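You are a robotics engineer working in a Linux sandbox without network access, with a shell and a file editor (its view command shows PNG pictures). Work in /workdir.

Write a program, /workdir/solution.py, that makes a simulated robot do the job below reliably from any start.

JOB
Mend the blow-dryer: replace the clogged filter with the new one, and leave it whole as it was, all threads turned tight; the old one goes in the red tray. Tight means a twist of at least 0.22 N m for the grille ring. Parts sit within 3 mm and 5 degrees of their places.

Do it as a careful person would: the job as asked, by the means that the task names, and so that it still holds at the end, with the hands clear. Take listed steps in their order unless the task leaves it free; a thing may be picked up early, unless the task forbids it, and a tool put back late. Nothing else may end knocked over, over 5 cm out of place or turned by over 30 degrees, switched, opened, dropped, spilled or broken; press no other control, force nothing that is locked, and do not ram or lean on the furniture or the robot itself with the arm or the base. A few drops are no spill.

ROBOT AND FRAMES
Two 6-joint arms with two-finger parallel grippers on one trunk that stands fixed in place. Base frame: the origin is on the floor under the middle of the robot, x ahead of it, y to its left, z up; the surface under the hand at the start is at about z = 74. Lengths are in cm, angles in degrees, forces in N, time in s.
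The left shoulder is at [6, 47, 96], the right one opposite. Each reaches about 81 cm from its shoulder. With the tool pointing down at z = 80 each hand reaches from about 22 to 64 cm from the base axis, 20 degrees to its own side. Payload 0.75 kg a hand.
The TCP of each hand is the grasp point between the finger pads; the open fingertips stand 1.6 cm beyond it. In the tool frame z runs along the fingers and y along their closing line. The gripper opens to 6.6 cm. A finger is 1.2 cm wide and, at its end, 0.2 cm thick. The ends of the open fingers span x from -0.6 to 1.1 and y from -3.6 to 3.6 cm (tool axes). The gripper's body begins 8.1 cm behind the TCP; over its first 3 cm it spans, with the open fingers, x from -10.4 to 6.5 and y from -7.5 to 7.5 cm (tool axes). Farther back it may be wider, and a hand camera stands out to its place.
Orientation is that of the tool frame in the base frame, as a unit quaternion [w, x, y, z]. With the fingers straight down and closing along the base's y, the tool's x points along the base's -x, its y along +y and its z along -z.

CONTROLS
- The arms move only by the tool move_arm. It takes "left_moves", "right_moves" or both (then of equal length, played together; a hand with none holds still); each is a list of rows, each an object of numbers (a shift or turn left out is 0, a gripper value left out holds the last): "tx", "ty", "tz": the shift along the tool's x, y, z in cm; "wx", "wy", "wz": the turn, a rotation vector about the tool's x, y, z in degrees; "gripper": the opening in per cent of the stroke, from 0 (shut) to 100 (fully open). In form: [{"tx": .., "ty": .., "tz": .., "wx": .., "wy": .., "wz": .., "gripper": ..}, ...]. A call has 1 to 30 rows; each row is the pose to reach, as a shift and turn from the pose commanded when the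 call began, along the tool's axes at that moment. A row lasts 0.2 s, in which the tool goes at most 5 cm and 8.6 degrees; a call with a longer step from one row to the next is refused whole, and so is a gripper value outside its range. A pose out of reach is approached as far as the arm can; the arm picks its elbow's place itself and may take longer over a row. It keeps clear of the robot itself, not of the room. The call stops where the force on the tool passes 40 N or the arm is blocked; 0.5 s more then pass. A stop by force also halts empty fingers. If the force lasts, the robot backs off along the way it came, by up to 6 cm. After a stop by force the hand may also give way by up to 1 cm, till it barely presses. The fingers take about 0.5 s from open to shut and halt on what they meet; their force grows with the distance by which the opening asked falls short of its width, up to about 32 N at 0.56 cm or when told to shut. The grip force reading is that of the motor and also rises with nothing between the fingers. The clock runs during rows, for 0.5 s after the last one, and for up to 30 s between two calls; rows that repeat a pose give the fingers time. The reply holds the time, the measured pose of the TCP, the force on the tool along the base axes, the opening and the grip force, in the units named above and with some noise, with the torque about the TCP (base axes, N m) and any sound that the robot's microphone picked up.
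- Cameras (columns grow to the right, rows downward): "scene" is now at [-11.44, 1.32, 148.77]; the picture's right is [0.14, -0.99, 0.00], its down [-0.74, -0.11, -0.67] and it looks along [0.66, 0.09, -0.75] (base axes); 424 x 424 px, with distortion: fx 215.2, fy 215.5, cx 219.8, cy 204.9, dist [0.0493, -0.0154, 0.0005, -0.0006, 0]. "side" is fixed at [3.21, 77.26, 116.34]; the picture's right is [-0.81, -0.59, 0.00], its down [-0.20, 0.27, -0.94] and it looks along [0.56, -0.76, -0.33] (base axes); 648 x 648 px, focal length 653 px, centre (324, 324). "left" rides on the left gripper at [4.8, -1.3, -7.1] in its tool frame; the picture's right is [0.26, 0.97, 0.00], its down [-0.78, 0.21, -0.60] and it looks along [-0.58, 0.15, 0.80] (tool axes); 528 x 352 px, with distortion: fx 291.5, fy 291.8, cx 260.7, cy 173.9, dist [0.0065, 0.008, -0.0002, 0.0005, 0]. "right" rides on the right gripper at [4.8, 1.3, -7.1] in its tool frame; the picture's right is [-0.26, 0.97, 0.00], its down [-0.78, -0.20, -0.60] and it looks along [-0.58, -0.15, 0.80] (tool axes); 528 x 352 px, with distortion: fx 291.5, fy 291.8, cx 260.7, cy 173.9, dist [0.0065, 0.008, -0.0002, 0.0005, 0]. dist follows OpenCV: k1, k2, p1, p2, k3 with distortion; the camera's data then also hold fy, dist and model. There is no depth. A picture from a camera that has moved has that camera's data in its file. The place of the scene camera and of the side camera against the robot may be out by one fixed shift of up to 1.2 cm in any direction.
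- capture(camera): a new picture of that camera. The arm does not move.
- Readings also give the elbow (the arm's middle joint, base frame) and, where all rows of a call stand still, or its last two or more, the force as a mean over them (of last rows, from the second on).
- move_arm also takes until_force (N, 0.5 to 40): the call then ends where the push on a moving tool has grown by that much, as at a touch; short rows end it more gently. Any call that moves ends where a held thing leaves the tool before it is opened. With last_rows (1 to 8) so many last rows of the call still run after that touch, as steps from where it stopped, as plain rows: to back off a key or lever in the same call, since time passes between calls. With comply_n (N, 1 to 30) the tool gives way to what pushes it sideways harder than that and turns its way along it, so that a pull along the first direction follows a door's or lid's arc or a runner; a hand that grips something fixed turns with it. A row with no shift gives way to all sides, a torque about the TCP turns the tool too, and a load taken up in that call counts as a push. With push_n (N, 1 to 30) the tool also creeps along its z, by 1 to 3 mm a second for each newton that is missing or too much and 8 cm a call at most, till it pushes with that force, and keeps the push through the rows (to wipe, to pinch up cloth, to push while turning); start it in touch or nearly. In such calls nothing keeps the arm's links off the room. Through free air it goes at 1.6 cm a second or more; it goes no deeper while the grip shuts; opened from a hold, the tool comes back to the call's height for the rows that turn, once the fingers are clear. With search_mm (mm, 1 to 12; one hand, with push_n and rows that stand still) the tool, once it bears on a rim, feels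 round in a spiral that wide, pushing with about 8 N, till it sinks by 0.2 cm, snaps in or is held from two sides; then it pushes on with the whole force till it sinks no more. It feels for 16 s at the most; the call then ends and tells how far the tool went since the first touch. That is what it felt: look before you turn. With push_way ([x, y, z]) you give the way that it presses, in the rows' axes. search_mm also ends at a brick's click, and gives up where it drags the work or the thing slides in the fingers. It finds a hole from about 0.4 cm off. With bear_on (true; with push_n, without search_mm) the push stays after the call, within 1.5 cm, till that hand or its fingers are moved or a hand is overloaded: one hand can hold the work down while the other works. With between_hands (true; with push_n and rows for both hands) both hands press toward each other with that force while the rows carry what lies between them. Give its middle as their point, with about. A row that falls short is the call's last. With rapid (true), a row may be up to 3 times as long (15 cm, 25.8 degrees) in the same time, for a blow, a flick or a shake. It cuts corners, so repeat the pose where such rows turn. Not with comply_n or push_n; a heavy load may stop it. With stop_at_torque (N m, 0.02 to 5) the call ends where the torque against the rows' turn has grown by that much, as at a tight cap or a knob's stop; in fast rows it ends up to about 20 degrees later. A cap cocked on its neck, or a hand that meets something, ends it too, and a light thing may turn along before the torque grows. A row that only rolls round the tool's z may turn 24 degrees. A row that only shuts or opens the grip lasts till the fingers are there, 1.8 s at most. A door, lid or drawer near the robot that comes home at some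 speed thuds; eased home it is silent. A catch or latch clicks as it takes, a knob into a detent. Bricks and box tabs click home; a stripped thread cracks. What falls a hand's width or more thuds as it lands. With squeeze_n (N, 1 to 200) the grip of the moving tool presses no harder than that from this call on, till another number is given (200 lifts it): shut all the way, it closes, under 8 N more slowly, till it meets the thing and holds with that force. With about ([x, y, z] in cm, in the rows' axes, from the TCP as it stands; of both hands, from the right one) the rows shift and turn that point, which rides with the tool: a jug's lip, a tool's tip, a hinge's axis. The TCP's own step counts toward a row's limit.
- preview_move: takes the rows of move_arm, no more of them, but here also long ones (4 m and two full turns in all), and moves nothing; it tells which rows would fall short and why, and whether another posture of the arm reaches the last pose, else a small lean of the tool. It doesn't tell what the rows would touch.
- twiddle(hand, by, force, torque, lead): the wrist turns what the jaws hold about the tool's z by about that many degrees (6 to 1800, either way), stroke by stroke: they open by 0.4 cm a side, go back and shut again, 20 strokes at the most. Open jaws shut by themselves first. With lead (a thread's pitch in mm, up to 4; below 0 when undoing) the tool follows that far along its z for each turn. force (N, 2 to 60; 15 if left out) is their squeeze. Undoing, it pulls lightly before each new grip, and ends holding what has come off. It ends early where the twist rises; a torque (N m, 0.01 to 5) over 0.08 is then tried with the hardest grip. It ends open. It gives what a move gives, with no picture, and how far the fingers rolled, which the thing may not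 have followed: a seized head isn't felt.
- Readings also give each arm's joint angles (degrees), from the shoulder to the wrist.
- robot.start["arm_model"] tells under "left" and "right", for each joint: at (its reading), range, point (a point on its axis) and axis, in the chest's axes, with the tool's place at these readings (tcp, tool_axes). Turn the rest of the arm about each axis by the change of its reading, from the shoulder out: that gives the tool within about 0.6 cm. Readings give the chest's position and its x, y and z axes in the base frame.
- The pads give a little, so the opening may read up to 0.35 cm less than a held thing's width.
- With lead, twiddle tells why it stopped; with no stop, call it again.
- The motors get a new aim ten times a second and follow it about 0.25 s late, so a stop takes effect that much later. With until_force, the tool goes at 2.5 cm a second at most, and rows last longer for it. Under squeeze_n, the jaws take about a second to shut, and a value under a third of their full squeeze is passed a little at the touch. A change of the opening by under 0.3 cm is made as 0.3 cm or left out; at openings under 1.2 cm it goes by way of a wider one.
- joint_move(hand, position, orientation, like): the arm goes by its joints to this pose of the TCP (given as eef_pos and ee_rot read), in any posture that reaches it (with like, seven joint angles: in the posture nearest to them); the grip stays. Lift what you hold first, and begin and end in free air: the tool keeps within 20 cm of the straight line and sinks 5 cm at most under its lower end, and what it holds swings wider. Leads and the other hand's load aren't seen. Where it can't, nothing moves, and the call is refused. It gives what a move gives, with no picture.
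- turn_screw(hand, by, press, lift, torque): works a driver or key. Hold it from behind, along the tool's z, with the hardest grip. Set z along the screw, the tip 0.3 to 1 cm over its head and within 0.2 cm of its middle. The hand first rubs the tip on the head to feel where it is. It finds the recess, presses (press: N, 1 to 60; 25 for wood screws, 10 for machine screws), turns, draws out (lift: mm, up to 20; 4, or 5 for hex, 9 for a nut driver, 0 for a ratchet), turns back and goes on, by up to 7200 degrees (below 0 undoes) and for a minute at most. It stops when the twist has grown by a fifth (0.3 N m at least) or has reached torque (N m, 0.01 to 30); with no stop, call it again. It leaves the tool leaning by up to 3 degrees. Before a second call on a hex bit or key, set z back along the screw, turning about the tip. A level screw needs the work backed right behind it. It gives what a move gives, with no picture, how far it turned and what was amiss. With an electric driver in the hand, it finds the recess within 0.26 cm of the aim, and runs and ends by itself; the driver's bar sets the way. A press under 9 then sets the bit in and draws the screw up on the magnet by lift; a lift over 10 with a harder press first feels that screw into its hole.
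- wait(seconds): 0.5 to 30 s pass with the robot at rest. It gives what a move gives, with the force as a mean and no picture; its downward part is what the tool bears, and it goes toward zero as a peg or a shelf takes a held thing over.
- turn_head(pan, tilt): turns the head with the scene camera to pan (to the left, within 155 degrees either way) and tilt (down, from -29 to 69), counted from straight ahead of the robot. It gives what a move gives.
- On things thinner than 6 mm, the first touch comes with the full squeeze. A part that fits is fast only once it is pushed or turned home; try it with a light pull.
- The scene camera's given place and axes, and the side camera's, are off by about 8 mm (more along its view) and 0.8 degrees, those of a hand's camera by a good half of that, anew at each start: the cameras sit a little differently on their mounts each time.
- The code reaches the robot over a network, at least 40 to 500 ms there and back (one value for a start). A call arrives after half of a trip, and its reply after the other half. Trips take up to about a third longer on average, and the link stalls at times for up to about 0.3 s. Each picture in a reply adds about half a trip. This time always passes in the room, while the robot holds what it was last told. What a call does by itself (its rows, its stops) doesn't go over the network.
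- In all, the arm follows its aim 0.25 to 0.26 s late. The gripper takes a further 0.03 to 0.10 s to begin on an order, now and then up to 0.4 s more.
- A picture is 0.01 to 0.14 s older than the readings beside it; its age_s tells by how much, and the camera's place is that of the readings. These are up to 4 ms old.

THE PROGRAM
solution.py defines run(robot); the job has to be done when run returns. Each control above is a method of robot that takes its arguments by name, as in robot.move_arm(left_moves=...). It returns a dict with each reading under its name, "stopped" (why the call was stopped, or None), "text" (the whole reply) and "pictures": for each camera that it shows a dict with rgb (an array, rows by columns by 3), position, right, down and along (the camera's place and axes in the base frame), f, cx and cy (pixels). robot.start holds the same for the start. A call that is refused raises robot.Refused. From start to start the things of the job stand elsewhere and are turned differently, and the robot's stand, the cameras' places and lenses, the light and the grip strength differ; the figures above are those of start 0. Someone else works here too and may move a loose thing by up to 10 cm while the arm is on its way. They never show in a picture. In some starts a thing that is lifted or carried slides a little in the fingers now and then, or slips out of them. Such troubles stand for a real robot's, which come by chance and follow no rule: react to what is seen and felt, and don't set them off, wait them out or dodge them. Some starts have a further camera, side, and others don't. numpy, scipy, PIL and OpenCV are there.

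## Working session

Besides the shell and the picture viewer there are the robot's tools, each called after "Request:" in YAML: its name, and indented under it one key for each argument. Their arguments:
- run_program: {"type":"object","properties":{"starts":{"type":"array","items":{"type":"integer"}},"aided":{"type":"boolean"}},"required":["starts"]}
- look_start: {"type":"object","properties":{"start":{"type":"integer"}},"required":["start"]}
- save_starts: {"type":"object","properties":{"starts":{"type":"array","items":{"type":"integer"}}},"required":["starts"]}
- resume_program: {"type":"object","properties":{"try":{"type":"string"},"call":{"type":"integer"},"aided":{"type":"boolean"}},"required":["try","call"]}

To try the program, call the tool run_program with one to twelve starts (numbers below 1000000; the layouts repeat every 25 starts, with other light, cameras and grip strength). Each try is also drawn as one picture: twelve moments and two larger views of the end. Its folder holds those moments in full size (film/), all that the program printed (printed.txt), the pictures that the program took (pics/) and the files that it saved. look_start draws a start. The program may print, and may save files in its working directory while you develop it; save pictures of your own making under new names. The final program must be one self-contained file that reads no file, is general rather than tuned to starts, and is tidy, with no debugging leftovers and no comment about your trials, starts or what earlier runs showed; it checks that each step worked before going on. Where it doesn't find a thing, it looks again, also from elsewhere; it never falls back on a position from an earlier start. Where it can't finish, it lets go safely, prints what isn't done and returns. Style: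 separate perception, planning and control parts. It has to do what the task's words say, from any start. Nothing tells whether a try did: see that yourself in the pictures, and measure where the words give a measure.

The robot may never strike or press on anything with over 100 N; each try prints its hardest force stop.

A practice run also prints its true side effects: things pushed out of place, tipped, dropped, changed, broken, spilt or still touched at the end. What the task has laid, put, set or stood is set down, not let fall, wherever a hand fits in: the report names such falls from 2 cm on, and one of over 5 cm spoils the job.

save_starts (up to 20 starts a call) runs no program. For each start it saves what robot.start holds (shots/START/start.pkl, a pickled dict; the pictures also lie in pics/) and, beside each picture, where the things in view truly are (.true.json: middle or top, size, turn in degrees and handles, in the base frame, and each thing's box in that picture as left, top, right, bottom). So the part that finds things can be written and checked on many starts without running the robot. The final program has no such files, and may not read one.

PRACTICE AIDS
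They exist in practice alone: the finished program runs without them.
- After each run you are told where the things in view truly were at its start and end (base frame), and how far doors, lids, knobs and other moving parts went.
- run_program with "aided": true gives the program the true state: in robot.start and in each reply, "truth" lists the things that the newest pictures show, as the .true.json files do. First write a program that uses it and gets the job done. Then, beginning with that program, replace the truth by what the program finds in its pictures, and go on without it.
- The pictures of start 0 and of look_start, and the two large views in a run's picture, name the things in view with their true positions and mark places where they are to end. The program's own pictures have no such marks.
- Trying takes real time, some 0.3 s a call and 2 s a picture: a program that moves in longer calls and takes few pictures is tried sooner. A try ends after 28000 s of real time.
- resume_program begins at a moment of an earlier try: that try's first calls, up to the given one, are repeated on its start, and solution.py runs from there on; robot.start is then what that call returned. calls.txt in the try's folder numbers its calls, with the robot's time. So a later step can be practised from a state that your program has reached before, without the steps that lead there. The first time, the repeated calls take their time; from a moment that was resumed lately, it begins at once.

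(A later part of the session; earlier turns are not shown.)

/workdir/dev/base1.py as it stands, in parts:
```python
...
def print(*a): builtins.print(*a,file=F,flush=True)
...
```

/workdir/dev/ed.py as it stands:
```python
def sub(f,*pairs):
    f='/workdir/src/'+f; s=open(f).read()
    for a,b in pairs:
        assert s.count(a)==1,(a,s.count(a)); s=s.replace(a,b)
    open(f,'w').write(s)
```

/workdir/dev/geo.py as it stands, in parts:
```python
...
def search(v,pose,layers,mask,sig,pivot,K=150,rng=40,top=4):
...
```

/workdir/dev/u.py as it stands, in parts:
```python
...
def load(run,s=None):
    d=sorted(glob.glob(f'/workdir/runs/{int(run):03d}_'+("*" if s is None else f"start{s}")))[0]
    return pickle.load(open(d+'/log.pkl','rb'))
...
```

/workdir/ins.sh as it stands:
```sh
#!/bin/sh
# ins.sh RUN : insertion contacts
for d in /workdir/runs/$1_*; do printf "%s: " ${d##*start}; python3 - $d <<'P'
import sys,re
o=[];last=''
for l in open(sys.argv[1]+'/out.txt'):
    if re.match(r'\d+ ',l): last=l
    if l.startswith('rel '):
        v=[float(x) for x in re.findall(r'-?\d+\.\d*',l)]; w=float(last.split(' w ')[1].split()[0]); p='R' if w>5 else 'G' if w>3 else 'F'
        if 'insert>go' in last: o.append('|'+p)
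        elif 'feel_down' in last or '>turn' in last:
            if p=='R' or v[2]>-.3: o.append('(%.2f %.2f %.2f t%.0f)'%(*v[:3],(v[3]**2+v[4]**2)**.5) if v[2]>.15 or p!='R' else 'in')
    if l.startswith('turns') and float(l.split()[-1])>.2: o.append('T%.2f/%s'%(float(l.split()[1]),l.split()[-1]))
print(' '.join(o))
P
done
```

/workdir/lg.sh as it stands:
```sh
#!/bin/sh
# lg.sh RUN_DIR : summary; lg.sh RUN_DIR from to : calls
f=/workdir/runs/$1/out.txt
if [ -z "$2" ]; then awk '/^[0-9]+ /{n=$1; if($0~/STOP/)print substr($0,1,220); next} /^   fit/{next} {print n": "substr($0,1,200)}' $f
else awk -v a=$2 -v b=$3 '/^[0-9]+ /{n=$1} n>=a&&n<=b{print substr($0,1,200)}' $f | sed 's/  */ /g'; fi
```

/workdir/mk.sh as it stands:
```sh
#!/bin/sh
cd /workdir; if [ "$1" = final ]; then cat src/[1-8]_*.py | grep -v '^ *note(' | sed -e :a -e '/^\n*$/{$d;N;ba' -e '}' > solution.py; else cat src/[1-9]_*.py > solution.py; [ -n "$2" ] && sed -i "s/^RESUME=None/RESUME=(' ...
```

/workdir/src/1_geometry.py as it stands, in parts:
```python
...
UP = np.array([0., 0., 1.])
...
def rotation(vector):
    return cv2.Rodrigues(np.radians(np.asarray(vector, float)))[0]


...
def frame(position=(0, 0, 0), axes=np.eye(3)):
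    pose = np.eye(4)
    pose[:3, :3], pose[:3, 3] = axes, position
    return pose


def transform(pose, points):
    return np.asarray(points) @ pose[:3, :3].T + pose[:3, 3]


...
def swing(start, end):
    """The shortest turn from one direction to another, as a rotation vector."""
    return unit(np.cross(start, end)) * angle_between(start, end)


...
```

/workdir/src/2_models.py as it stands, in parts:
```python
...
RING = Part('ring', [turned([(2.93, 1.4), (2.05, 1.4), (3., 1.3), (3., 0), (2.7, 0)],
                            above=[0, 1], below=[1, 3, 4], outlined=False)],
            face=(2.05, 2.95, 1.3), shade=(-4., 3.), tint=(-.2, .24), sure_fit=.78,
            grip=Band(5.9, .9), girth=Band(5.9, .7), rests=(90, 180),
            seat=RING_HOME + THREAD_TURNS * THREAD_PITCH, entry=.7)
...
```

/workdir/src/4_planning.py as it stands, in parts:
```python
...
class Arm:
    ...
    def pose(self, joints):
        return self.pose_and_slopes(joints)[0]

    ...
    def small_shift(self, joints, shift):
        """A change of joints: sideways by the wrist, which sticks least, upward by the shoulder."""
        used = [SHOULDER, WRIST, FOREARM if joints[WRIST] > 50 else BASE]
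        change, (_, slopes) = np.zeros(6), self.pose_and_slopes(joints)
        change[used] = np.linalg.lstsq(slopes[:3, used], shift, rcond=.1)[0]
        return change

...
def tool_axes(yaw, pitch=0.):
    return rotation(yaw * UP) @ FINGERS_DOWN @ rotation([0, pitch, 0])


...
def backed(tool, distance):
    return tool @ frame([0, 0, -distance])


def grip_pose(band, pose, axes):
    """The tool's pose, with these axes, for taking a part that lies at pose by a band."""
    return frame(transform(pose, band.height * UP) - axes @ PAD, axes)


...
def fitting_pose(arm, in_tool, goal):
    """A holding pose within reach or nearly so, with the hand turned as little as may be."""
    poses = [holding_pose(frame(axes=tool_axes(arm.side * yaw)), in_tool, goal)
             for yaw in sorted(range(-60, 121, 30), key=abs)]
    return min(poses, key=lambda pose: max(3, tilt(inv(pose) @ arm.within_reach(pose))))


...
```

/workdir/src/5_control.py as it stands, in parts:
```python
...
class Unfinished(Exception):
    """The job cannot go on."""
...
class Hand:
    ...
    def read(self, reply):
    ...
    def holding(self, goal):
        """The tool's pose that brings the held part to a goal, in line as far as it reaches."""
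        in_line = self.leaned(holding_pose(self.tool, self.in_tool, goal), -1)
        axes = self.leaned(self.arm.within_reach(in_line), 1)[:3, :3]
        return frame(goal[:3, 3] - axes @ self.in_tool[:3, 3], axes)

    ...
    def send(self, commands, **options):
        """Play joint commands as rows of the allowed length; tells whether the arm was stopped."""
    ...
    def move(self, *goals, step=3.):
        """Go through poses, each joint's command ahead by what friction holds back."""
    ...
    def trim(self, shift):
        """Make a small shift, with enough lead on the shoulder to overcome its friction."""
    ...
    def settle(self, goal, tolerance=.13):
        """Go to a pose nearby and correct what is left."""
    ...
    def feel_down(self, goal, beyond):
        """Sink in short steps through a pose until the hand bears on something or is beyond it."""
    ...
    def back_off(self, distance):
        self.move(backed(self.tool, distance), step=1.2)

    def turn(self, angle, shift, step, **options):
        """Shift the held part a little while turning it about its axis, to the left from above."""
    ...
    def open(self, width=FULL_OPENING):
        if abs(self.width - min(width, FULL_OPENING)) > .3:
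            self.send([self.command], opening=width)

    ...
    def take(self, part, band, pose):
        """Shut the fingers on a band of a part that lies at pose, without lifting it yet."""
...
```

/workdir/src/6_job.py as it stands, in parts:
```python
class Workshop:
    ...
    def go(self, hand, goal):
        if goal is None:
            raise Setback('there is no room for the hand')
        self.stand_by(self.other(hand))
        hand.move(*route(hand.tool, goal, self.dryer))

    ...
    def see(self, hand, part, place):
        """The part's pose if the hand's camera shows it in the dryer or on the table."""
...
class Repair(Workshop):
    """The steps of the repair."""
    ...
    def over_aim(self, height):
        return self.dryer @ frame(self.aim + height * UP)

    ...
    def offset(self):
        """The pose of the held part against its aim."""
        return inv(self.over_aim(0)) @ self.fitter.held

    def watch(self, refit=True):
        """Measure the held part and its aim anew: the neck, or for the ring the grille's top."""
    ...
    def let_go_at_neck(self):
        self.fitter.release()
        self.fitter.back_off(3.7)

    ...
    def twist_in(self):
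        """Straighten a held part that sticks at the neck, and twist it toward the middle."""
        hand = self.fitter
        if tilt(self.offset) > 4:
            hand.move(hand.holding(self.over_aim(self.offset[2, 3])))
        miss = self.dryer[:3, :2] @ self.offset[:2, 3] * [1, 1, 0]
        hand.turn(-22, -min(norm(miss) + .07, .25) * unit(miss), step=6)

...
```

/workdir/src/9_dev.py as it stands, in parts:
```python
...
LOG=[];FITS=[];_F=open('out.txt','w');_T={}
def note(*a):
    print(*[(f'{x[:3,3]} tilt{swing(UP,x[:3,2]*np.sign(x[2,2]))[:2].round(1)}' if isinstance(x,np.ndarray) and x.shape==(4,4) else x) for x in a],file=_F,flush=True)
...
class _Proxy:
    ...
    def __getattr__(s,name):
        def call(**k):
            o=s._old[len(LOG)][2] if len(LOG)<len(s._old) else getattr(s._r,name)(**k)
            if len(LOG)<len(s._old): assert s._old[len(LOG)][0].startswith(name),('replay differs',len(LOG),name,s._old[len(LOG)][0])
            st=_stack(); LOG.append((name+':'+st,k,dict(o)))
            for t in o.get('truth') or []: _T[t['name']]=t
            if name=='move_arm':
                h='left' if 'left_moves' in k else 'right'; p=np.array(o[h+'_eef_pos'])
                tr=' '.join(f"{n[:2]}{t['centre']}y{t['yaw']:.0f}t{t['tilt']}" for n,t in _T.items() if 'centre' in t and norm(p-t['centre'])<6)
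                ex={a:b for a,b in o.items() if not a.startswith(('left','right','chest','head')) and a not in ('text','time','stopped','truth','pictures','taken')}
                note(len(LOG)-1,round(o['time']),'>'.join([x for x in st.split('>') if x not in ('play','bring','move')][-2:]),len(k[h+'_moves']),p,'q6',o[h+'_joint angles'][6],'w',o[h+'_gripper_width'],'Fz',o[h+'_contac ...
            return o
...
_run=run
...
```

```bash
cd /workdir && python - <<'E'
import pickle
L=pickle.load(open('/workdir/runs/026_start309/log.pkl','rb'))
print(L[381][2]['stopped']); print(L[381][1])
print([t for t in L[365][2]['truth'] if 'grille' in t['name']])
E
cat > dev/bias.py <<'E'
import glob,re,numpy as np
np.set_printoptions(precision=2,suppress=True,linewidth=170)
rows=[]
for d in sorted(glob.glob('/workdir/runs/02[4-9]_*')):
    last='';per=[]
    for l in open(d+'/out.txt'):
        if re.match(r'\d+ ',l): last=l
        if l.startswith('rel ') and 'bl[' in last and 'gr[' in last and float(last.split(' w ')[1].split()[0])>5:
            v=[float(x) for x in re.findall(r'-?\d+\.\d*',l)]
            b=np.array(eval(re.search(r'bl(\[.*?\])',last)[1])); g=np.array(eval(re.search(r'gr(\[.*?\])',last)[1]))
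            if v[2]<1.8: per.append([*(g-b)[:2]-v[:2],(g-b)[2]-v[2],v[2]<.15,v[5],v[6]])
    per=np.array(per); m=per[:,3]==0
    rows.append([*per[m].mean(0)[[0,1,2,4,5]],*per[~m].mean(0)[:3]])
    print(d[-12:],m.sum(),np.array(rows[-1]))
rows=np.array(rows); print(np.nanmean(rows,0),np.nanstd(rows,0))
E
python dev/bias.py
```

```text
stopped in row 1 (left hand): the held thing left the tool; the commanded pose is now the measured one
{'left_moves': [{'tx': -0.18713564186371912, 'ty': 0.09503469041115409, 'tz': -0.012828292079603898, 'wx': -0.26977952113355375, 'wy': -0.5456867719282195, 'wz': -0.03480260022204207}]}
[{'name': 'black grille', 'centre': [53.5, 14.7, 89.4], 'size': [5.2, 5.2, 2.4], 'yaw': -99.0, 'tilt': 2, 'foot_top_z': [88.0, 90.7]}, {'name': 'grille ring', 'centre': [53.5, 14.8, 90.0], 'size': [6.0, 6.0, 1.4], 'yaw': 96.0, 'tilt': 4, 'foot_top_z': [89.1, 90.9]}]
024_start119 11 [-0.07  0.12  0.02  0.08 -0.06  0.16  0.15  0.01]
024_start215 8 [ 0.03 -0.03 -0.1   0.06  0.09 -0.01  0.09 -0.06]
024_start222 1 [ 0.09 -0.01 -0.15  0.06  0.02  0.07  0.   -0.09]
024_start303 2 [ 0.05 -0.09 -0.1   0.03  0.03  0.02  0.03 -0.07]
024_start306 1 [-0.05  0.06 -0.1   0.14  0.08  0.2  -0.01 -0.05]
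024_start309 4 [-0.02  0.06 -0.06 -0.09  0.   -0.11  0.   -0.1 ]
024_start311 4 [ 0.04  0.01 -0.05 -0.01  0.09 -0.    0.06  0.03]
024_start314 9 [ 0.15  0.11 -0.13  0.11  0.06 -0.02  0.08 -0.12]
024_start316 3 [-0.01  0.03 -0.11  0.08  0.    0.06  0.06 -0.12]
024_start319 18 [-0.07 -0.04 -0.09  0.15  0.1   0.15  0.12 -0.05]
024_start321 5 [ 0.09 -0.03 -0.08  0.11  0.09  0.22  0.05 -0.07]
024_start324 2 [ 0.03  0.01 -0.03 -0.08  0.06  0.06  0.03 -0.07]
025_start309 0 [  nan   nan   nan   nan   nan  0.1   0.08 -0.08]
025_start319 2 [ 0.05  0.1   0.04 -0.01  0.01 -0.06  0.01 -0.1 ]
025_start402 1 [-0.02 -0.15 -0.   -0.13 -0.03 -0.   -0.11 -0.01]
025_start406 3 [ 0.05 -0.01 -0.09  0.15  0.02  0.1  -0.03 -0.24]
025_start411 1 [-0.06 -0.09 -0.08  0.11  0.12  0.11  0.11 -0.06]
025_start413 11 [ 0.14 -0.02 -0.08 -0.03  0.06  0.03 -0.01 -0.05]
025_start420 19 [ 0.07 -0.   -0.16  0.05  0.02  0.1   0.01 -0.14]
025_start423 2 [-0.01 -0.   -0.15  0.23  0.1   0.06  0.06 -0.15]
025_start434 1 [-0.02  0.02 -0.13  0.01 -0.04 -0.01  0.04  0.05]
025_start444 3 [-0.03  0.01 -0.03 -0.05 -0.01  0.07  0.03 -0.01]
026_start309 16 [ 0.    0.06 -0.09  0.06 -0.14  0.07  0.01 -0.09]
026_start406 7 [ 0.   -0.03 -0.1   0.12 -0.02  0.13  0.05 -0.09]
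026_start431 1 [ 0.06  0.02 -0.01  0.    0.03  0.01  0.03 -0.11]
026_start436 9 [-0.02  0.   -0.1   0.03 -0.04  0.08  0.08 -0.07]
026_start455 5 [ 0.09 -0.01 -0.08  0.02 -0.05  0.02 -0.05 -0.02]
026_start459 5 [-0.02 -0.07 -0.02 -0.    0.15 -0.01  0.07 -0.03]
026_start466 1 [-0.   -0.04 -0.09  0.05 -0.01  0.08  0.01 -0.04]
026_start469 2 [-0.02  0.   -0.01  0.03 -0.03  0.04  0.01 -0.06]
026_start477 3 [ 0.11  0.02 -0.02  0.05  0.1   0.03  0.02 -0.14]
026_start487 1 [ 0.14  0.1  -0.03  0.12  0.02  0.01  0.15 -0.12]
[ 0.02  0.   -0.07  0.05  0.03  0.06  0.04 -0.07] [0.06 0.06 0.05 0.08 0.06 0.07 0.05 0.06]/workdir/dev/bias.py:13: RuntimeWarning: Mean of empty slice.
  rows.append([*per[m].mean(0)[[0,1,2,4,5]],*per[~m].mean(0)[:3]])
numpy/_core/_methods.py:136: RuntimeWarning: invalid value encountered in divide
  ret = um.true_divide(
```

```bash
cd /workdir && cp -r src tmp/src_026 && grep -n "insert>go" runs/026_start406/out.txt runs/026_start466/out.txt | cut -c1-110
cat > src/9_exp.py <<'E'

_insert=Repair.insert
def _tr():
    g,b=_T['grille ring'],_T['black grille']; return f"{np.subtract(g['centre'],b['centre'])} t{g['tilt']} bl{b['centre']} t{b['tilt']}"
def S1(self,hand,part):
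    hand.feel_down(hand.holding(self.over_aim(part.entry)), 1.3)
    a=self.offset[2,3]; t=_tr()
    if a>.15:
        r=self.robot.move_arm(left_moves=[{'tx':0}]*3,push_n=4,search_mm=3)
        note(r['stopped'],{k:v for k,v in r.items() if not k.startswith(('left','right','chest','head')) and k not in ('text','truth','pictures')}, r['text'][-300:])
        hand.read(r); hand.command=hand.joints-hand.lags[1]; hand.anchored=False
    return t
def S3(self,hand,part):
    hand.feel_down(hand.holding(self.over_aim(part.entry)), 1.3)
    a=self.offset[2,3]; t=_tr()
    if a>.15:
        cs=[hand.command+hand.arm.small_shift(hand.joints,rotation(40*k*UP)@[min(.15+.015*k,.45),0,0]) for k in range(28)]
        hand.send(cs+[hand.command])
        t+=' > '+_tr()
        hand.feel_down(hand.tool,1.3)
    return t
def _exp(self):
    hand,part=self.fitter,self.fitter.part
    if part is not RING: return _insert(self)
    rng=np.random.default_rng(1)
    for k,S in enumerate(PLAN):
        self.go(hand, fitting_pose(hand.arm, hand.in_tool, self.over_aim(part.entry + 2.2)))
        self.watch()
        hand.settle(hand.holding(self.over_aim(part.entry + .7)), tolerance=.1)
        self.watch()
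        e=rotation(k*137*UP)@[.12,0,0]; self.aim+=e
        t=S(self,hand,part)
        print(S.__name__,len(LOG),t,'=>',_tr(),'F',hand.press)
        hand.move(backed(hand.tool,3),step=.6)
    raise SystemExit
Repair.insert=_exp
PLAN=[S3]*6+[S1]*5
E
```

```text
runs/026_start406/out.txt:175:126 184 insert>go 13 [53.4  15.68 93.65] q6 32.1 w 1.08 Fz 0.4 Tz -0.01 ne[53.3,
runs/026_start406/out.txt:216:156 215 insert>go 15 [53.86 15.49 93.9 ] q6 32.8 w 3.9 Fz -2.0 Tz 0.03 ne[53.4, 
runs/026_start406/out.txt:259:185 244 insert>go 13 [53.57 15.41 93.38] q6 32.2 w 5.97 Fz -0.8 Tz -0.02 ne[53.4
runs/026_start466/out.txt:164:140 227 insert>go 18 [48.71  9.54 93.41] q6 41.4 w 1.07 Fz -1.3 Tz 0.03 ne[48.3,
runs/026_start466/out.txt:207:172 266 insert>go 16 [48.91  9.07 93.35] q6 42.3 w 3.92 Fz -2.4 Tz -0.02 ne[48.5
runs/026_start466/out.txt:247:199 300 insert>go 14 [48.65  9.17 93.13] q6 42.1 w 5.88 Fz -3.7 Tz -0.01 ne[48.5
```

```bash
cd /workdir && ls src && ./mk.sh 026_start406 184 && tail -5 solution.py && sed -n 183,187p runs/026_start406/calls.txt | cut -c1-120
```

```text
1_geometry.py
2_models.py
3_perception.py
4_planning.py
5_control.py
6_job.py
9_dev.py
9_exp.py
1707 solution.py
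        print(S.__name__,len(LOG),t,'=>',_tr(),'F',hand.press)
        hand.move(backed(hand.tool,3),step=.6)
    raise SystemExit
Repair.insert=_exp
PLAN=[S3]*6+[S1]*5
183 240.2 s move_arm
184 240.2 s capture
185 243.6 s move_arm
186 243.7 s capture
187 244.8 s move_arm
```

Request:
resume_program:
  try: "026_start406"
  call: 184
  aided: true

```text
start 406: the program ran to its end; ended at 439 s after 121 calls; force stops 0; side effects: hd ring is still touched; picture: runs/027_start406/film.png
truly, at the start (base frame, cm): new filter middle [54.9, 31.7, 75.2], turned 99.0 degrees; black grille middle [53.1, 15.0, 89.1], turned -90.0 degrees; grille ring middle [53.1, 15.0, 88.4], turned -90.0 degrees; scrap top [55.1, -13.0, 74.4], turned -90.0 degrees; cream dryer housing middle [53.1, 9.4, 81.7], turned -90.0 degrees; wood-handled spoon middle [40.1, 11.0, 74.4], turned -82.0 degrees; red tray middle [55.1, -13.0, 75.3], turned -90.0 degrees
truly, at the end (base frame, cm): new filter middle [53.7, 14.8, 88.7], turned 98.0 degrees; black grille middle [53.8, 14.8, 89.4], turned -122.0 degrees; grille ring middle [54.3, 15.3, 94.6], turned 95.0 degrees; clogged filter middle [32.2, -3.0, 75.2], turned -92.0 degrees; scrap top [55.1, -13.0, 74.4], turned -90.0 degrees; cream dryer housing middle [53.2, 9.3, 81.8], turned -92.0 degrees; wood-handled spoon middle [40.1, 11.0, 74.4], turned -82.0 degrees; leaflet middle [84.2, 12.1, 87.3], turned -80.0 degrees; red tray middle [55.1, -13.0, 75.3], turned -90.0 degrees
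S3 194 [ 0.   0.  -0.3] t2 bl[53.5, 14.9, 89.4] t2 => [ 0.   0.  -0.3] t2 bl[53.5, 14.9, 89.4] t2 F 12.4
S3 208 [0.  0.1 0.8] t1 bl[53.5, 14.9, 89.4] t2 > [-0.1  0.  -0.3] t2 bl[53.5, 14.8, 89.4] t2 => [-0.1  0.  -0.3] t2 bl[53.4, 14.8, 89.4] t2 F 13.9
S3 224 [ 0.1 -0.2  0.8] t1 bl[53.3, 14.8, 89.4] t2 > [ 0.  -0.1  0. ] t4 bl[53.6, 14.6, 89.4] t3 => [0. 0. 0.] t6 bl[53.6, 14.6, 89.4] t3 F 16.5
S3 235 [0.  0.  0.7] t3 bl[53.6, 14.6, 89.4] t4 > [ 0.   0.  -0.3] t4 bl[53.9, 14.7, 89.4] t4 => [ 0.   0.  -0.3] t4 bl[53.9, 14.7, 89.4] t4 F 5.8
S3 246 [-0.2  0.1  0.8] t1 bl[53.6, 14.7, 89.4] t3 > [-0.1  0.  -0.3] t3 bl[53.7, 14.7, 89.4] t3 => [ 0.   0.  -0.3] t3 bl[53.6, 14.7, 89.4] t3 F 7.7
S3 257 [ 0.1 -0.1  0. ] t4 bl[53.3, 14.8, 89.4] t1 => [ 0.1 -0.1  0. ] t4 bl[53.3, 14.8, 89.4] t1 F 7.1
S1 266 [-0.2  0.   0.7] t2 bl[53.4, 14.7, 89.4] t2 => [0.  0.  0.4] t10 bl[53.5, 14.8, 89.8] t2 F -1.6
S1 277 [0.1 0.  0.4] t2 bl[53.4, 14.9, 89.7] t9 => [0.  0.1 0.4] t9 bl[53.3, 14.8, 89.4] t2 F 7.8
S1 286 [-0.1 -0.1  0.7] t4 bl[53.6, 14.9, 89.9] t2 => [-0.2 -0.1  0.9] t14 bl[53.6, 14.9, 89.4] t3 F -1.6
S1 294 [-0.2  0.1  0.6] t11 bl[53.6, 14.9, 89.4] t3 => [-0.5  0.3  0.7] t11 bl[53.9, 14.8, 89.4] t4 F 3.0
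S1 304 [ 0.  -0.1  0.5] t8 bl[53.9, 14.8, 89.4] t4 => [0.  0.  0.2] t4 bl[53.9, 14.8, 89.4] t4 F -1.4
Traceback (most recent call last):
  File "solution.py", line 1657, in run
    try: _run(_Proxy(robot))
         ~~~~^^^^^^^^^^^^^^^
  File "solution.py", line 1620, in run
    Repair(robot).do()
    ~~~~~~~~~~~~~~~~^^
  File "solution.py", line 1611, in do
    steps[0][1]()
    ~~~~~~~~~~~^^
  File "solution.py", line 1553, in close_dryer
    self.put_in(RING)
    ~~~~~~~~~~~^^^^^^
  File "solution.py", line 1545, in put_in
    self.bring(part, self.fitter, partial(self.seated, part), self.insert)
    ~~~~~~~~~~^^^^^^^^^^^^^^^^^^^^^^^^^^^^^^^^^^^^^^^^^^^^^^^^^^^^^^^^^^^^
  File "solution.py", line 1317, in bring
    put()
    ~~~^^
  File "solution.py", line 1705, in _exp
    raise SystemExit
SystemExit
```

```bash
cd /workdir && cat > src/9_exp.py <<'E'

_insert=Repair.insert
def _tr():
    g,b=_T['grille ring'],_T['black grille']; d=np.subtract(g['centre'],b['centre']); return f"({d[0]:.1f} {d[1]:.1f} {d[2]:.1f} t{g['tilt']}|{b['centre'][2]} t{b['tilt']})"
def S3(self,hand,part):
    hand.feel_down(hand.holding(self.over_aim(part.entry)), 1.3)
    t=_tr()+f'F{hand.press:.0f}'
    for _ in range(3):
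      if self.offset[2,3]>-.1:
        cs=[hand.command+hand.arm.small_shift(hand.joints,rotation(40*k*UP)@[min(.15+.015*k,.45),0,0]) for k in range(28)]
        hand.send(cs+[hand.command])
        t+=' > '+_tr()
        hand.feel_down(hand.tool,1.3)
        t+=f'F{hand.press:.0f}'
    return t
def _exp(self):
    hand,part=self.fitter,self.fitter.part
    if part is not RING: return _insert(self)
    for k,S in enumerate(PLAN):
        self.aim=np.zeros(3)
        self.go(hand, fitting_pose(hand.arm, hand.in_tool, self.over_aim(part.entry + 2.2)))
        self.watch()
        hand.settle(hand.holding(self.over_aim(part.entry + .7)), tolerance=.1)
        self.watch()
        e=rotation(k*137*UP)@[.12,0,0]; self.aim+=e
        t=S(self,hand,part)
        print(len(LOG),t,'=>',_tr())
        hand.move(backed(hand.tool,3),step=.6)
    raise Unfinished('done')
Repair.insert=_exp
Repair.clear_hands=lambda s:None
PLAN=[S3]*20
E
./mk.sh 026_start466 198
```

```text
1702 solution.py
```

Request:
resume_program:
  try: "026_start466"
  call: 198
  aided: true

```text
start 466: the program ran to its end; ended at 800 s after 225 calls; force stops 0; side effects: none; picture: runs/028_start466/film.png
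truly, at the start (base frame, cm): new filter middle [48.0, 21.6, 75.2], turned 98.0 degrees; black grille middle [48.1, 10.0, 89.1], turned -90.0 degrees; grille ring middle [48.1, 10.0, 88.4], turned -90.0 degrees; scrap top [50.1, -18.0, 74.4], turned -90.0 degrees; cream dryer housing middle [48.1, 4.4, 81.7], turned -90.0 degrees; wood-handled spoon middle [35.1, 6.0, 74.4], turned -82.0 degrees; red tray middle [50.1, -18.0, 75.3], turned -90.0 degrees; leaflet middle [68.8, 12.7, 87.3], turned -86.0 degrees
truly, at the end (base frame, cm): new filter middle [49.1, 10.7, 89.9], turned 23.0 degrees; black grille middle [49.8, 12.1, 89.7], turned -36.0 degrees; grille ring middle [48.9, 10.1, 90.6], turned 143.0 degrees; clogged filter middle [30.8, -2.9, 75.2], turned -91.0 degrees; scrap top [50.1, -18.0, 74.4], turned -90.0 degrees; leaflet middle [68.9, 12.7, 87.3], turned -86.0 degrees; cream dryer housing middle [48.1, 4.3, 81.8], turned -91.0 degrees; red tray middle [50.1, -18.0, 75.3], turned -90.0 degrees; wood-handled spoon middle [35.1, 6.0, 74.4], turned -82.0 degrees
206 (0.0 0.0 -0.3 t3|89.4 t3)F13 => (0.0 0.0 -0.3 t3|89.4 t3)
216 (-0.1 0.0 -0.3 t3|89.4 t3)F11 => (-0.1 0.0 -0.3 t3|89.4 t3)
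226 (-0.1 0.0 -0.3 t3|89.4 t3)F6 => (-0.1 0.0 -0.3 t3|89.4 t3)
237 (0.1 -0.1 0.1 t4|89.4 t4)F7 > (-0.1 0.1 -0.3 t5|89.4 t5)F11 => (-0.1 0.1 -0.3 t5|89.4 t5)
251 (0.0 -0.1 0.5 t7|89.4 t4)F6 > (0.0 -0.1 0.4 t9|89.4 t4)F13 > (0.0 -0.1 0.4 t9|89.4 t5)F13 > (0.0 -0.1 0.4 t9|89.4 t5)F15 => (0.0 -0.1 0.4 t9|89.4 t5)
263 (0.1 0.0 0.4 t2|89.9 t10)F8 > (0.0 0.0 0.4 t7|89.5 t4)F9 > (0.0 0.0 0.4 t7|89.4 t4)F10 > (0.0 -0.1 0.4 t8|89.4 t4)F12 => (0.0 -0.1 0.4 t8|89.4 t4)
277 (0.0 0.0 0.4 t6|89.7 t9)F8 > (0.0 -0.1 0.4 t11|89.4 t4)F8 > (0.1 0.0 0.4 t12|89.4 t4)F14 > (0.1 -0.1 0.4 t12|89.4 t4)F8 => (0.1 -0.1 0.4 t12|89.4 t4)
290 (0.0 0.0 0.4 t3|89.7 t9)F6 > (0.1 -0.1 0.4 t9|89.5 t3)F9 > (0.0 -0.1 0.4 t9|89.4 t5)F13 => (0.0 0.0 0.4 t9|89.4 t5)
303 (0.0 0.0 0.5 t6|89.7 t10)F6 > (0.0 0.0 0.4 t6|89.7 t10)F11 > (0.0 0.0 0.4 t6|89.7 t10)F8 > (0.0 0.0 0.4 t8|89.6 t9)F12 => (0.0 0.0 0.4 t8|89.6 t9)
317 (0.0 -0.1 0.4 t16|89.8 t8)F8 > (0.0 -0.1 0.4 t13|89.6 t8)F8 > (0.0 0.0 0.4 t13|89.6 t7)F11 > (0.1 0.0 0.4 t13|89.6 t7)F8 => (0.1 0.0 0.4 t13|89.6 t7)
327 (0.1 0.0 0.4 t6|91.0 t12)F6 > (0.0 0.0 0.4 t9|90.2 t6)F7 > (0.0 -0.1 0.4 t14|90.2 t5)F11 > (0.0 -0.1 0.4 t13|90.2 t4)F9 => (0.0 -0.1 0.4 t13|90.2 t4)
344 (0.1 0.0 0.4 t6|90.4 t8)F7 > (0.0 -0.1 0.5 t11|90.2 t4)F8 > (0.0 0.0 0.4 t13|90.2 t4)F8 > (0.0 -0.1 0.5 t13|90.2 t4)F10 => (0.1 -0.1 0.4 t13|90.2 t4)
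355 (0.1 0.0 0.4 t6|90.4 t8)F5 > (0.1 -0.1 0.7 t8|90.0 t3)F8 > (0.0 -0.2 0.9 t12|90.0 t2)F8 > (-0.1 -0.3 0.5 t23|90.0 t1)F8 => (-0.1 -0.3 0.5 t23|90.0 t1)
Setback: the ring slipped out of the fingers.
Setback: the hand cannot get at the ring.
Setback: the hand cannot get at the ring.
Setback: the hand cannot get at the ring.
Setback: the hand cannot get at the ring.
Setback: the hand cannot get at the ring.
Setback: the hand cannot get at the ring.
Setback: the ring was not where it had been seen.
Setback: the hand cannot get at the ring.
Setback: the hand cannot get at the ring.
Setback: the hand cannot get at the ring.
Setback: the hand cannot get at the ring.
Setback: the hand cannot get at the ring.
Setback: the hand cannot get at the ring.
Setback: the hand cannot get at the ring.
Setback: the ring was not where it had been seen.
Stopped: the ring did not get to its place. Not done: fit the grille and tighten the ring, put the clogged filter in the tray.
```

```bash
cd /workdir && head -3 runs/028_start466/calls.txt; tail -1 runs/028_start466/calls.txt; ./lg.sh 028_start466 239 256 | grep -v "^ fit" | sed 's/ q6 [-0-9.]*//; s/ Tz [-0-9.]*//; s/ ne\[[^]]*\]y[-0-9]*t[0-9]*//' | cut -c1-150; for r in 022 023 024 025; do ./ins.sh $r | sed 's/|F.*|G[^|]*//; s/ T.*//' | grep -E "0\.[2-6][0-9] t"; done
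```

```text
1 2.7 s move_arm
2 3.7 s joint_move
3 6.9 s move_arm
423 800.4 s move_arm
240 362 _exp>settle 2 [48.96 9.03 92.51] w 5.88 Fz 2.3 bl[48.7, 9.5, 89.4]y-93t4 gr[48.6, 9.2, 91.2]y55t3 
241 363 settle>trim 1 [48.98 9.27 91.46] w 5.88 Fz 5.4 bl[48.7, 9.5, 89.4]y-93t4 gr[48.6, 9.4, 90.2]y55t4 
242 364 settle>trim 1 [49.04 9.35 91.55] w 5.88 Fz -3.6 bl[48.7, 9.6, 89.4]y-93t4 gr[48.7, 9.5, 90.3]y55t5 
243 364 settle>trim 1 [49.09 9.28 91.65] w 5.88 Fz 0.1 bl[48.7, 9.6, 89.4]y-93t4 gr[48.7, 9.4, 90.4]y55t4 
rel [-0.02 -0.04 1.01] tilt[ 1.1 -1.3] aim [ 0.07 -0.01 0. ] [ 0.29 -0.03 1.9 ] tilt[1.7 4.6]
245 366 feel_down>trim 1 [49.12 9.33 91.15] w 5.88 Fz 3.8 bl[48.8, 9.5, 89.4]y-93t4 gr[48.8, 9.5, 89.9]y55t7 
246 367 feel_down>trim 1 [49.12 9.33 91.12] w 5.88 Fz 5.5 bl[48.8, 9.6, 89.4]y-93t4 gr[48.8, 9.5, 89.9]y55t7 
247 374 _exp>S3 29 [49.18 9.38 90.96] w 5.88 Fz 6.2 bl[48.8, 9.6, 89.4]y-93t4 gr[48.8, 9.5, 89.8]y55t9 
248 375 feel_down>trim 1 [49.17 9.39 90.96] w 5.88 Fz 12.6 bl[48.8, 9.6, 89.4]y-93t4 gr[48.8, 9.5, 89.8]y55t9 
249 381 _exp>S3 29 [49.24 9.4 90.84] w 5.85 Fz 13.4 bl[48.9, 9.6, 89.4]y-93t5 gr[48.9, 9.5, 89.8]y55t9 
250 388 _exp>S3 29 [49.18 9.41 90.75] w 5.85 Fz 15.1 bl[48.9, 9.6, 89.4]y-93t5 gr[48.9, 9.5, 89.8]y55t9 
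251 390 put_in>_exp 6 [48.9 9.03 93.38] w 5.85 Fz -3.6 bl[48.6, 9.2, 92.0]y-93t3 gr[48.6, 9.2, 92.4]y55t10 
252 391 _exp>go 1 [49.08 9.27 93.61] w 5.85 Fz -4.1 bl[48.7, 9.4, 92.2]y-93t4 gr[48.8, 9.4, 92.6]y55t8 
rel [ 0.18 -0.05 3.4 ] tilt[ 0.1 -7.4] aim [0. 0. 0.] [ 0.16 -0.01 1.6 ] tilt[ 0.4 -3.1]
254 393 _exp>settle 2 [49.06 9.54 91.28] w 5.85 Fz 1.5 bl[48.6, 9.6, 90.0]y-92t9 gr[48.7, 9.6, 90.4]y55t3 
255 394 settle>trim 1 [49.09 9.53 91.23] w 5.85 Fz 3.1 bl[48.7, 9.5, 89.9]y-92t10 gr[48.7, 9.6, 90.3]y55t2 
256 395 settle>trim 1 [49.02 9.53 91.36] w 5.85 Fz -2.9 bl[48.6, 9.6, 90.0]y-92t10 gr[48.6, 9.6, 90.4]y55t2 
rel [-0.17 -0.06 1.17] tilt[-0.9 -4.9] aim [0. 0. 0.] [ 0.15 -0. 1.6 ] tilt[ 0.3 -3.2]
11: |R (0.14 -0.14 0.84 t1) (-0.19 0.03 0.69 t3) in
119: |R (0.04 0.05 0.75 t2) (-0.14 -0.07 0.47 t8) |R (0.07 0.12 0.81 t0) (0.17 0.03 0.85 t6) (-0.09 0.06 0.51 t14) |R (-0.07 -0.08 0.65 t5) (0.08 0.04 0.51 t12) |R in
23: |R (-0.01 0.06 0.21 t2) in
208: |R (0.03 -0.06 0.53 t7) in
210: |R (-0.10 0.03 0.23 t1) in
215: |R (0.18 -0.09 0.83 t1) (-0.01 -0.08 0.68 t9) |R (-0.02 0.09 0.83 t4) (-0.02 0.00 0.50 t9) |R in
119: |R (0.10 -0.22 0.50 t6) (-0.04 -0.17 0.55 t5) (-0.04 0.20 0.76 t1) (0.08 0.04 0.71 t1) (0.02 0.21 0.75 t0) |R (0.07 -0.03 0.50 t2) in
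311: |R (0.09 0.03 0.80 t1) (-0.12 -0.03 0.53 t10) in
319: |R (0.06 0.07 0.66 t1) (-0.23 0.09 0.86 t1) (0.15 0.10 0.84 t2) (-0.19 0.01 0.86 t1) |R (0.09 -0.10 0.83 t1) (-0.01 -0.07 0.75 t3) (0.11 0.09 0.67 t4) (-0.04 -0.01 0.73 t4) |R (0.08 0.01 0.37 t3) in
413: |R (-0.02 0.12 0.86 t0) (-0.11 0.05 0.70 t11) (-0.04 0.15 0.81 t3) (-0.22 0.07 0.67 t11) |R (0.04 0.11 0.87 t0) in
420: |R (-0.08 0.10 0.97 t1) (0.06 0.11 0.93 t0) (-0.03 0.11 0.93 t1) (0.06 -0.02 0.90 t1) (-0.03 -0.04 0.24 t0) |R (-0.07 0.07 0.99 t1) (0.02 0.01 0.92 t1) (0.03 -0.02 0.91 t1) (-0.06 0.11 0.95 t1) in
423: |R (0.08 0.03 0.26 t2) in
```

```bash
cd /workdir/dev && python - <<'E'
from ed import sub
sub('9_dev.py',("""        def call(**k):
""","""        def call(**k):
            if len(LOG) in HOOKS: raise _Cut(HOOKS.pop(len(LOG)))
"""),("""    try: _run(_Proxy(robot))
""","""    try:
        R=Repair(_Proxy(robot)); f=Repair.do
        while f:
            try: f(R); f=None
            except _Cut as c: f=c.args[0]
"""),("LOG=[];","HOOKS={}\nclass _Cut(BaseException): pass\nLOG=[];"))
E
cd /workdir; cp src/9_exp.py tmp/exp028.py; cat >> src/9_exp.py <<'E'
def U1(self):
    hand=self.fitter
    for _ in range(3):
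        self.watch(); print('off',self.offset[:3,3],swing(UP,self.offset[:3,2]))
        self.twist_in(); t=_tr()+f'F{hand.press} T{hand.twist}'
        hand.feel_down(hand.holding(self.over_aim(RING.entry)), 1.3)
        print(len(LOG),t,_tr(),hand.press)
        if self.offset[2,3]<0: break
HOOKS[251]=U1
E
./mk.sh 028_start466 250
```

```text
1718 solution.py
```

Request:
resume_program:
  try: "028_start466"
  call: 250
  aided: true

```text
start 466: the program ran to its end; ended at 417 s after 11 calls; force stops 0; side effects: hd ring is still touched; picture: runs/029_start466/film.png
truly, at the start (base frame, cm): new filter middle [48.0, 21.6, 75.2], turned 98.0 degrees; black grille middle [48.1, 10.0, 89.1], turned -90.0 degrees; grille ring middle [48.1, 10.0, 88.4], turned -90.0 degrees; scrap top [50.1, -18.0, 74.4], turned -90.0 degrees; cream dryer housing middle [48.1, 4.4, 81.7], turned -90.0 degrees; wood-handled spoon middle [35.1, 6.0, 74.4], turned -82.0 degrees; red tray middle [50.1, -18.0, 75.3], turned -90.0 degrees; leaflet middle [68.8, 12.7, 87.3], turned -86.0 degrees
truly, at the end (base frame, cm): new filter middle [48.9, 9.9, 88.7], turned 52.0 degrees; black grille middle [48.8, 9.8, 89.4], turned -155.0 degrees; grille ring middle [48.8, 9.8, 89.8], turned -8.0 degrees; clogged filter middle [30.8, -2.9, 75.2], turned -91.0 degrees; scrap top [50.1, -18.0, 74.4], turned -90.0 degrees; cream dryer housing middle [48.2, 4.4, 81.8], turned -92.0 degrees; leaflet middle [68.8, 12.7, 87.3], turned -86.0 degrees; wood-handled spoon middle [35.1, 6.0, 74.4], turned -82.0 degrees; red tray middle [50.1, -18.0, 75.3], turned -90.0 degrees
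206 (0.0 0.0 -0.3 t3|89.4 t3)F13 => (0.0 0.0 -0.3 t3|89.4 t3)
216 (-0.1 0.0 -0.3 t3|89.4 t3)F11 => (-0.1 0.0 -0.3 t3|89.4 t3)
226 (-0.1 0.0 -0.3 t3|89.4 t3)F6 => (-0.1 0.0 -0.3 t3|89.4 t3)
237 (0.1 -0.1 0.1 t4|89.4 t4)F7 > (-0.1 0.1 -0.3 t5|89.4 t5)F11 => (-0.1 0.1 -0.3 t5|89.4 t5)
251 (0.0 -0.1 0.5 t7|89.4 t4)F6 > (0.0 -0.1 0.4 t9|89.4 t4)F13 > (0.0 -0.1 0.4 t9|89.4 t5)F13 > (0.0 -0.1 0.4 t9|89.4 t5)F15 => (0.0 -0.1 0.4 t9|89.4 t5)
off [0.09 0.02 0.47] [  3.5  -10.25   0.  ]
254 (0.0 0.0 0.4 t8|89.5 t5)F12.0 T0.13 (0.0 0.0 0.4 t8|89.5 t5) 12.0
off [0.1  0.03 0.62] [ -4.05 -10.31   0.  ]
258 (0.0 0.1 0.4 t9|89.5 t6)F2.7 T0.07 (0.0 0.1 0.4 t9|89.5 t6) 7.4
off [0.07 0.05 0.64] [-9.33 -7.86  0.  ]
262 (0.0 0.1 0.4 t8|89.4 t4)F1.4 T0.09 (0.0 0.0 0.4 t8|89.4 t4) 7.5
```

```bash
cd /workdir; cp tmp/exp028.py src/9_exp.py; cat >> src/9_exp.py <<'E'
def U3(self):
    hand=self.fitter
    self.watch(); pose=hand.held; low=self.dryer[:3,:2]@self.offset[:2,2]
    self.let_go_at_neck()
    yaw=(np.degrees(np.arctan2(low[1],low[0]))-90+90)%180-90
    axes=rotation(swing(UP,self.dryer[:3,2]))@tool_axes(yaw)
    goal=frame(transform(pose,1.4*UP)-axes@[.4,0,1.6],axes)
    hand.move(backed(goal,2.5)); hand.open(4.9)
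    p=self.see(hand,RING,pose[:3,3]); print('seen',p[:3,3],swing(UP,p[:3,2]),'held',pose[:3,3],swing(UP,pose[:3,2]),yaw)
    hand.settle(backed(goal,1))
    hand.feel_down(goal,1)
    print(len(LOG),_tr(),hand.press)
    for _ in range(7):
        hand.trim([0,0,-.35]); print(len(LOG),_tr(),hand.press)
        if hand.press>28: break
    hand.back_off(4); print(_tr())
HOOKS[251]=U3
E
./mk.sh 028_start466 250
```

```text
1726 solution.py
```

Request:
resume_program:
  try: "028_start466"
  call: 250
  aided: true

```text
start 466: the program ran to its end; ended at 432 s after 21 calls; force stops 0; side effects: none; picture: runs/030_start466/film.png
truly, at the start (base frame, cm): new filter middle [48.0, 21.6, 75.2], turned 98.0 degrees; black grille middle [48.1, 10.0, 89.1], turned -90.0 degrees; grille ring middle [48.1, 10.0, 88.4], turned -90.0 degrees; scrap top [50.1, -18.0, 74.4], turned -90.0 degrees; cream dryer housing middle [48.1, 4.4, 81.7], turned -90.0 degrees; wood-handled spoon middle [35.1, 6.0, 74.4], turned -82.0 degrees; red tray middle [50.1, -18.0, 75.3], turned -90.0 degrees; leaflet middle [68.8, 12.7, 87.3], turned -86.0 degrees
truly, at the end (base frame, cm): new filter middle [49.2, 9.8, 88.6], turned 52.0 degrees; black grille middle [49.2, 9.6, 89.3], turned -94.0 degrees; grille ring middle [49.2, 9.5, 89.8], turned 52.0 degrees; clogged filter middle [30.8, -2.9, 75.2], turned -91.0 degrees; scrap top [50.1, -18.0, 74.4], turned -90.0 degrees; cream dryer housing middle [48.2, 4.3, 81.8], turned -93.0 degrees; leaflet middle [68.8, 12.7, 87.3], turned -86.0 degrees; wood-handled spoon middle [35.1, 6.0, 74.4], turned -82.0 degrees; red tray middle [50.1, -18.0, 75.3], turned -90.0 degrees
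206 (0.0 0.0 -0.3 t3|89.4 t3)F13 => (0.0 0.0 -0.3 t3|89.4 t3)
216 (-0.1 0.0 -0.3 t3|89.4 t3)F11 => (-0.1 0.0 -0.3 t3|89.4 t3)
226 (-0.1 0.0 -0.3 t3|89.4 t3)F6 => (-0.1 0.0 -0.3 t3|89.4 t3)
237 (0.1 -0.1 0.1 t4|89.4 t4)F7 > (-0.1 0.1 -0.3 t5|89.4 t5)F11 => (-0.1 0.1 -0.3 t5|89.4 t5)
251 (0.0 -0.1 0.5 t7|89.4 t4)F6 > (0.0 -0.1 0.4 t9|89.4 t4)F13 > (0.0 -0.1 0.4 t9|89.4 t5)F13 > (0.0 -0.1 0.4 t9|89.4 t5)F15 => (0.0 -0.1 0.4 t9|89.4 t5)
seen [49.08  9.69 89.04] [ 5.03 -6.27  0.  ] held [49.06  9.58 89.18] [ 5.88 -7.29  0.  ] -71.87711186527048
264 (0.0 -0.1 0.4 t8|89.4 t5) 5.8
265 (0.0 -0.1 0.4 t7|89.4 t6) 11.8
266 (0.1 -0.1 0.4 t7|89.4 t6) 8.5
267 (0.0 -0.1 0.4 t7|89.4 t6) 12.7
268 (0.0 -0.1 0.4 t6|89.4 t6) 13.7
269 (0.1 -0.1 0.4 t6|89.4 t7) 15.7
270 (0.1 -0.1 0.4 t5|89.4 t7) 16.9
271 (0.0 -0.1 0.4 t5|89.4 t7) 23.7
(0.0 -0.1 0.5 t5|89.3 t6)
```

```bash
cd /workdir; ./lg.sh 030_start466 252 272 | grep -v "^ fit" | sed 's/ Tz [-0-9.]*//; s/ ne\[[^]]*\]y[-0-9]*t[0-9]*//' | cut -c1-150 | tail -14; python - <<'E'
import pickle,cv2,numpy as np
ims=[]
for run,idx in (('030_start466',(251,256)),('028_start466',(253,))):
    L=pickle.load(open(f'/workdir/runs/{run}/log.pkl','rb'))
    for i in idx: ims.append(L[i][2]['pictures']['left']['rgb'])
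c=[i for i,l in enumerate(L) if l[0].startswith('capture') and 'pick_up>see_held' in l[0]]
print(c); ims.append(L[c[0]][2]['pictures']['left']['rgb'])
ims=[cv2.resize((255*(np.asarray(i)[60:330,150:480]/255.)**.55).astype('uint8'),None,fx=1.7,fy=1.7,interpolation=cv2.INTER_CUBIC) for i in ims]
cv2.imwrite('tmp/w.png',np.vstack([np.hstack(ims[:2]),np.hstack(ims[2:])])[...,::-1])
E
```

```text
258 417 settle>trim 1 [49.19 8.93 92.76] q6 -29.9 w 4.88 Fz -3.5 bl[48.8, 9.6, 89.4]y-93t4 gr[48.8, 9.6, 89.8]y55t9 
259 418 settle>trim 1 [49.14 8.92 93.16] q6 -29.9 w 4.88 Fz -3.4 bl[48.8, 9.6, 89.4]y-93t4 gr[48.8, 9.6, 89.8]y55t9 
260 419 feel_down>trim 1 [49.02 8.98 92.72] q6 -29.9 w 4.88 Fz 3.1 bl[48.8, 9.6, 89.4]y-93t4 gr[48.8, 9.6, 89.8]y55t9 
261 420 feel_down>trim 1 [49. 9.01 92.46] q6 -29.9 w 4.88 Fz 0.7 bl[48.8, 9.6, 89.4]y-93t4 gr[48.8, 9.6, 89.8]y55t9 
262 421 feel_down>trim 1 [49.04 9.01 92.43] q6 -29.9 w 4.88 Fz 3.2 bl[48.8, 9.6, 89.4]y-93t5 gr[48.8, 9.6, 89.8]y55t9 
263 422 feel_down>trim 1 [49.18 8.94 92.39] q6 -29.7 w 4.88 Fz 5.8 bl[48.9, 9.6, 89.4]y-93t5 gr[48.9, 9.5, 89.8]y54t8 
264 423 U3>trim 1 [49.28 8.94 92.35] q6 -29.7 w 4.88 Fz 11.8 bl[49.0, 9.6, 89.4]y-93t6 gr[49.0, 9.5, 89.8]y54t7 
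265 424 U3>trim 1 [49.37 8.9 92.3 ] q6 -29.6 w 4.92 Fz 8.5 bl[49.0, 9.6, 89.4]y-94t6 gr[49.1, 9.5, 89.8]y54t7 
266 425 U3>trim 1 [49.38 8.9 92.29] q6 -29.6 w 4.92 Fz 12.7 bl[49.1, 9.6, 89.4]y-94t6 gr[49.1, 9.5, 89.8]y54t7 
267 426 U3>trim 1 [49.45 8.88 92.25] q6 -29.6 w 4.88 Fz 13.7 bl[49.1, 9.6, 89.4]y-94t6 gr[49.1, 9.5, 89.8]y53t6 
268 428 U3>trim 1 [49.5 8.88 92.23] q6 -29.6 w 4.88 Fz 15.7 bl[49.1, 9.6, 89.4]y-94t7 gr[49.2, 9.5, 89.8]y53t6 
269 428 U3>trim 1 [49.56 8.88 92.24] q6 -29.6 w 4.88 Fz 16.9 bl[49.1, 9.6, 89.4]y-94t7 gr[49.2, 9.5, 89.8]y53t5 
270 429 U3>trim 1 [49.58 8.88 92.22] q6 -29.5 w 4.85 Fz 23.7 bl[49.2, 9.6, 89.4]y-94t7 gr[49.2, 9.5, 89.8]y53t5 
271 431 U3>back_off 6 [49.37 8.97 96.15] q6 -29.7 w 4.88 Fz 1.9 
[80, 116, 139, 171, 198]
```

View /workdir/tmp/w.png

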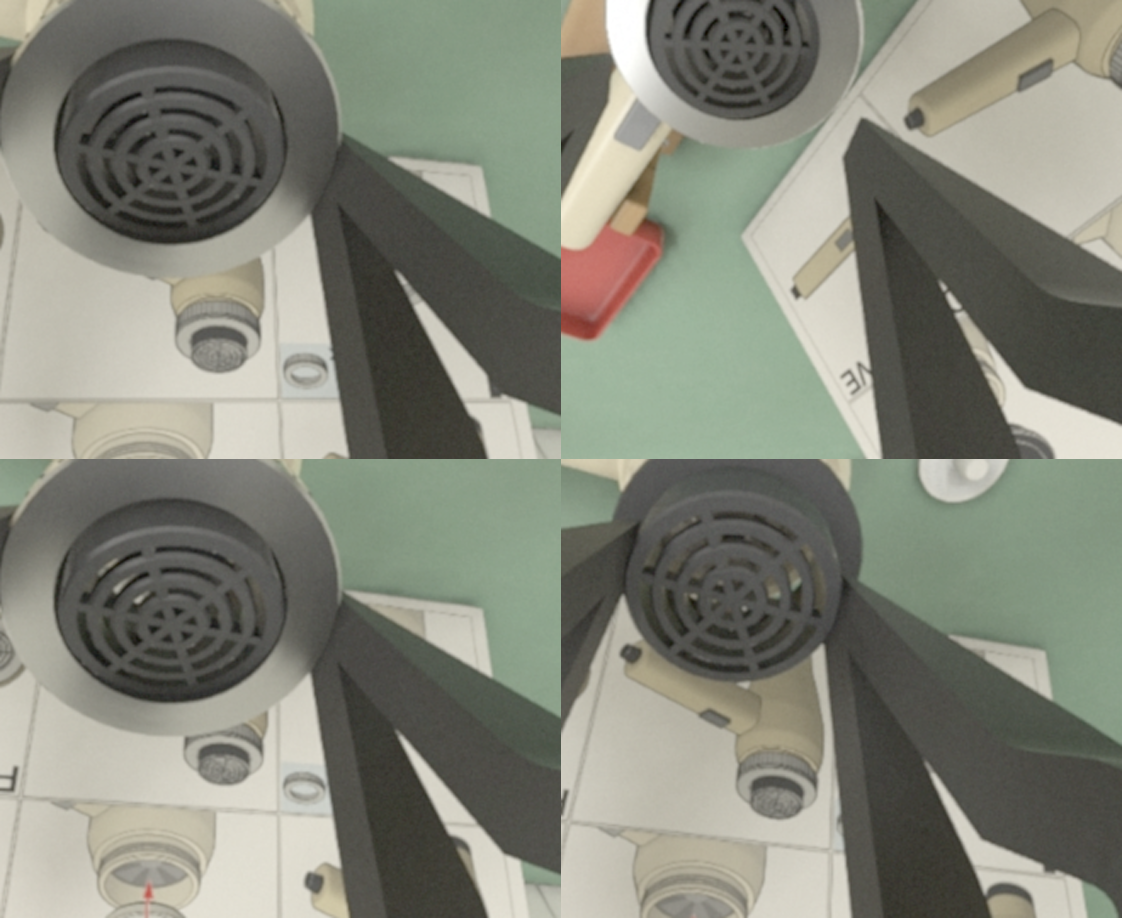

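```bash
cd /workdir; cp tmp/exp028.py src/9_exp.py; sed -i "s/        print(len(LOG),t,'=>',_tr())/        len(LOG)>251 and print(len(LOG),t,'=>',_tr())/" src/9_exp.py; cp src/9_exp.py tmp/exp028.py; cat >> src/9_exp.py <<'E'
def U2(self):
    hand=self.fitter
    self.watch(); pose=hand.held; low=self.dryer[:3,:2]@self.offset[:2,2]
    self.let_go_at_neck()
    yaw=(np.degrees(np.arctan2(low[1],low[0]))-90+90)%180-90
    axes=rotation(swing(UP,self.dryer[:3,2]))@tool_axes(yaw)
    goal=grip_pose(RING.grip,pose,axes)
    hand.move(backed(goal,2.7))
    hand.settle(backed(goal,1.6))
    hand.settle(goal)
    hand.take(RING,RING.grip,pose)
    print(len(LOG),_tr(),hand.press,hand.width)
    hand.feel_down(goal,1)
    print(len(LOG),_tr(),hand.press)
    for _ in range(4):
        hand.trim([0,0,-.35]); print(len(LOG),_tr(),hand.press,hand.width)
        if hand.press>15: break
    for _ in range(2):
        hand.turn(-40,np.zeros(3),step=6); print('turn',len(LOG),_tr(),hand.press,hand.width)
    self.let_go_at_neck(); print(_tr())
HOOKS[251]=U2
E
./mk.sh 028_start466 250
```

```text
1730 solution.py
```

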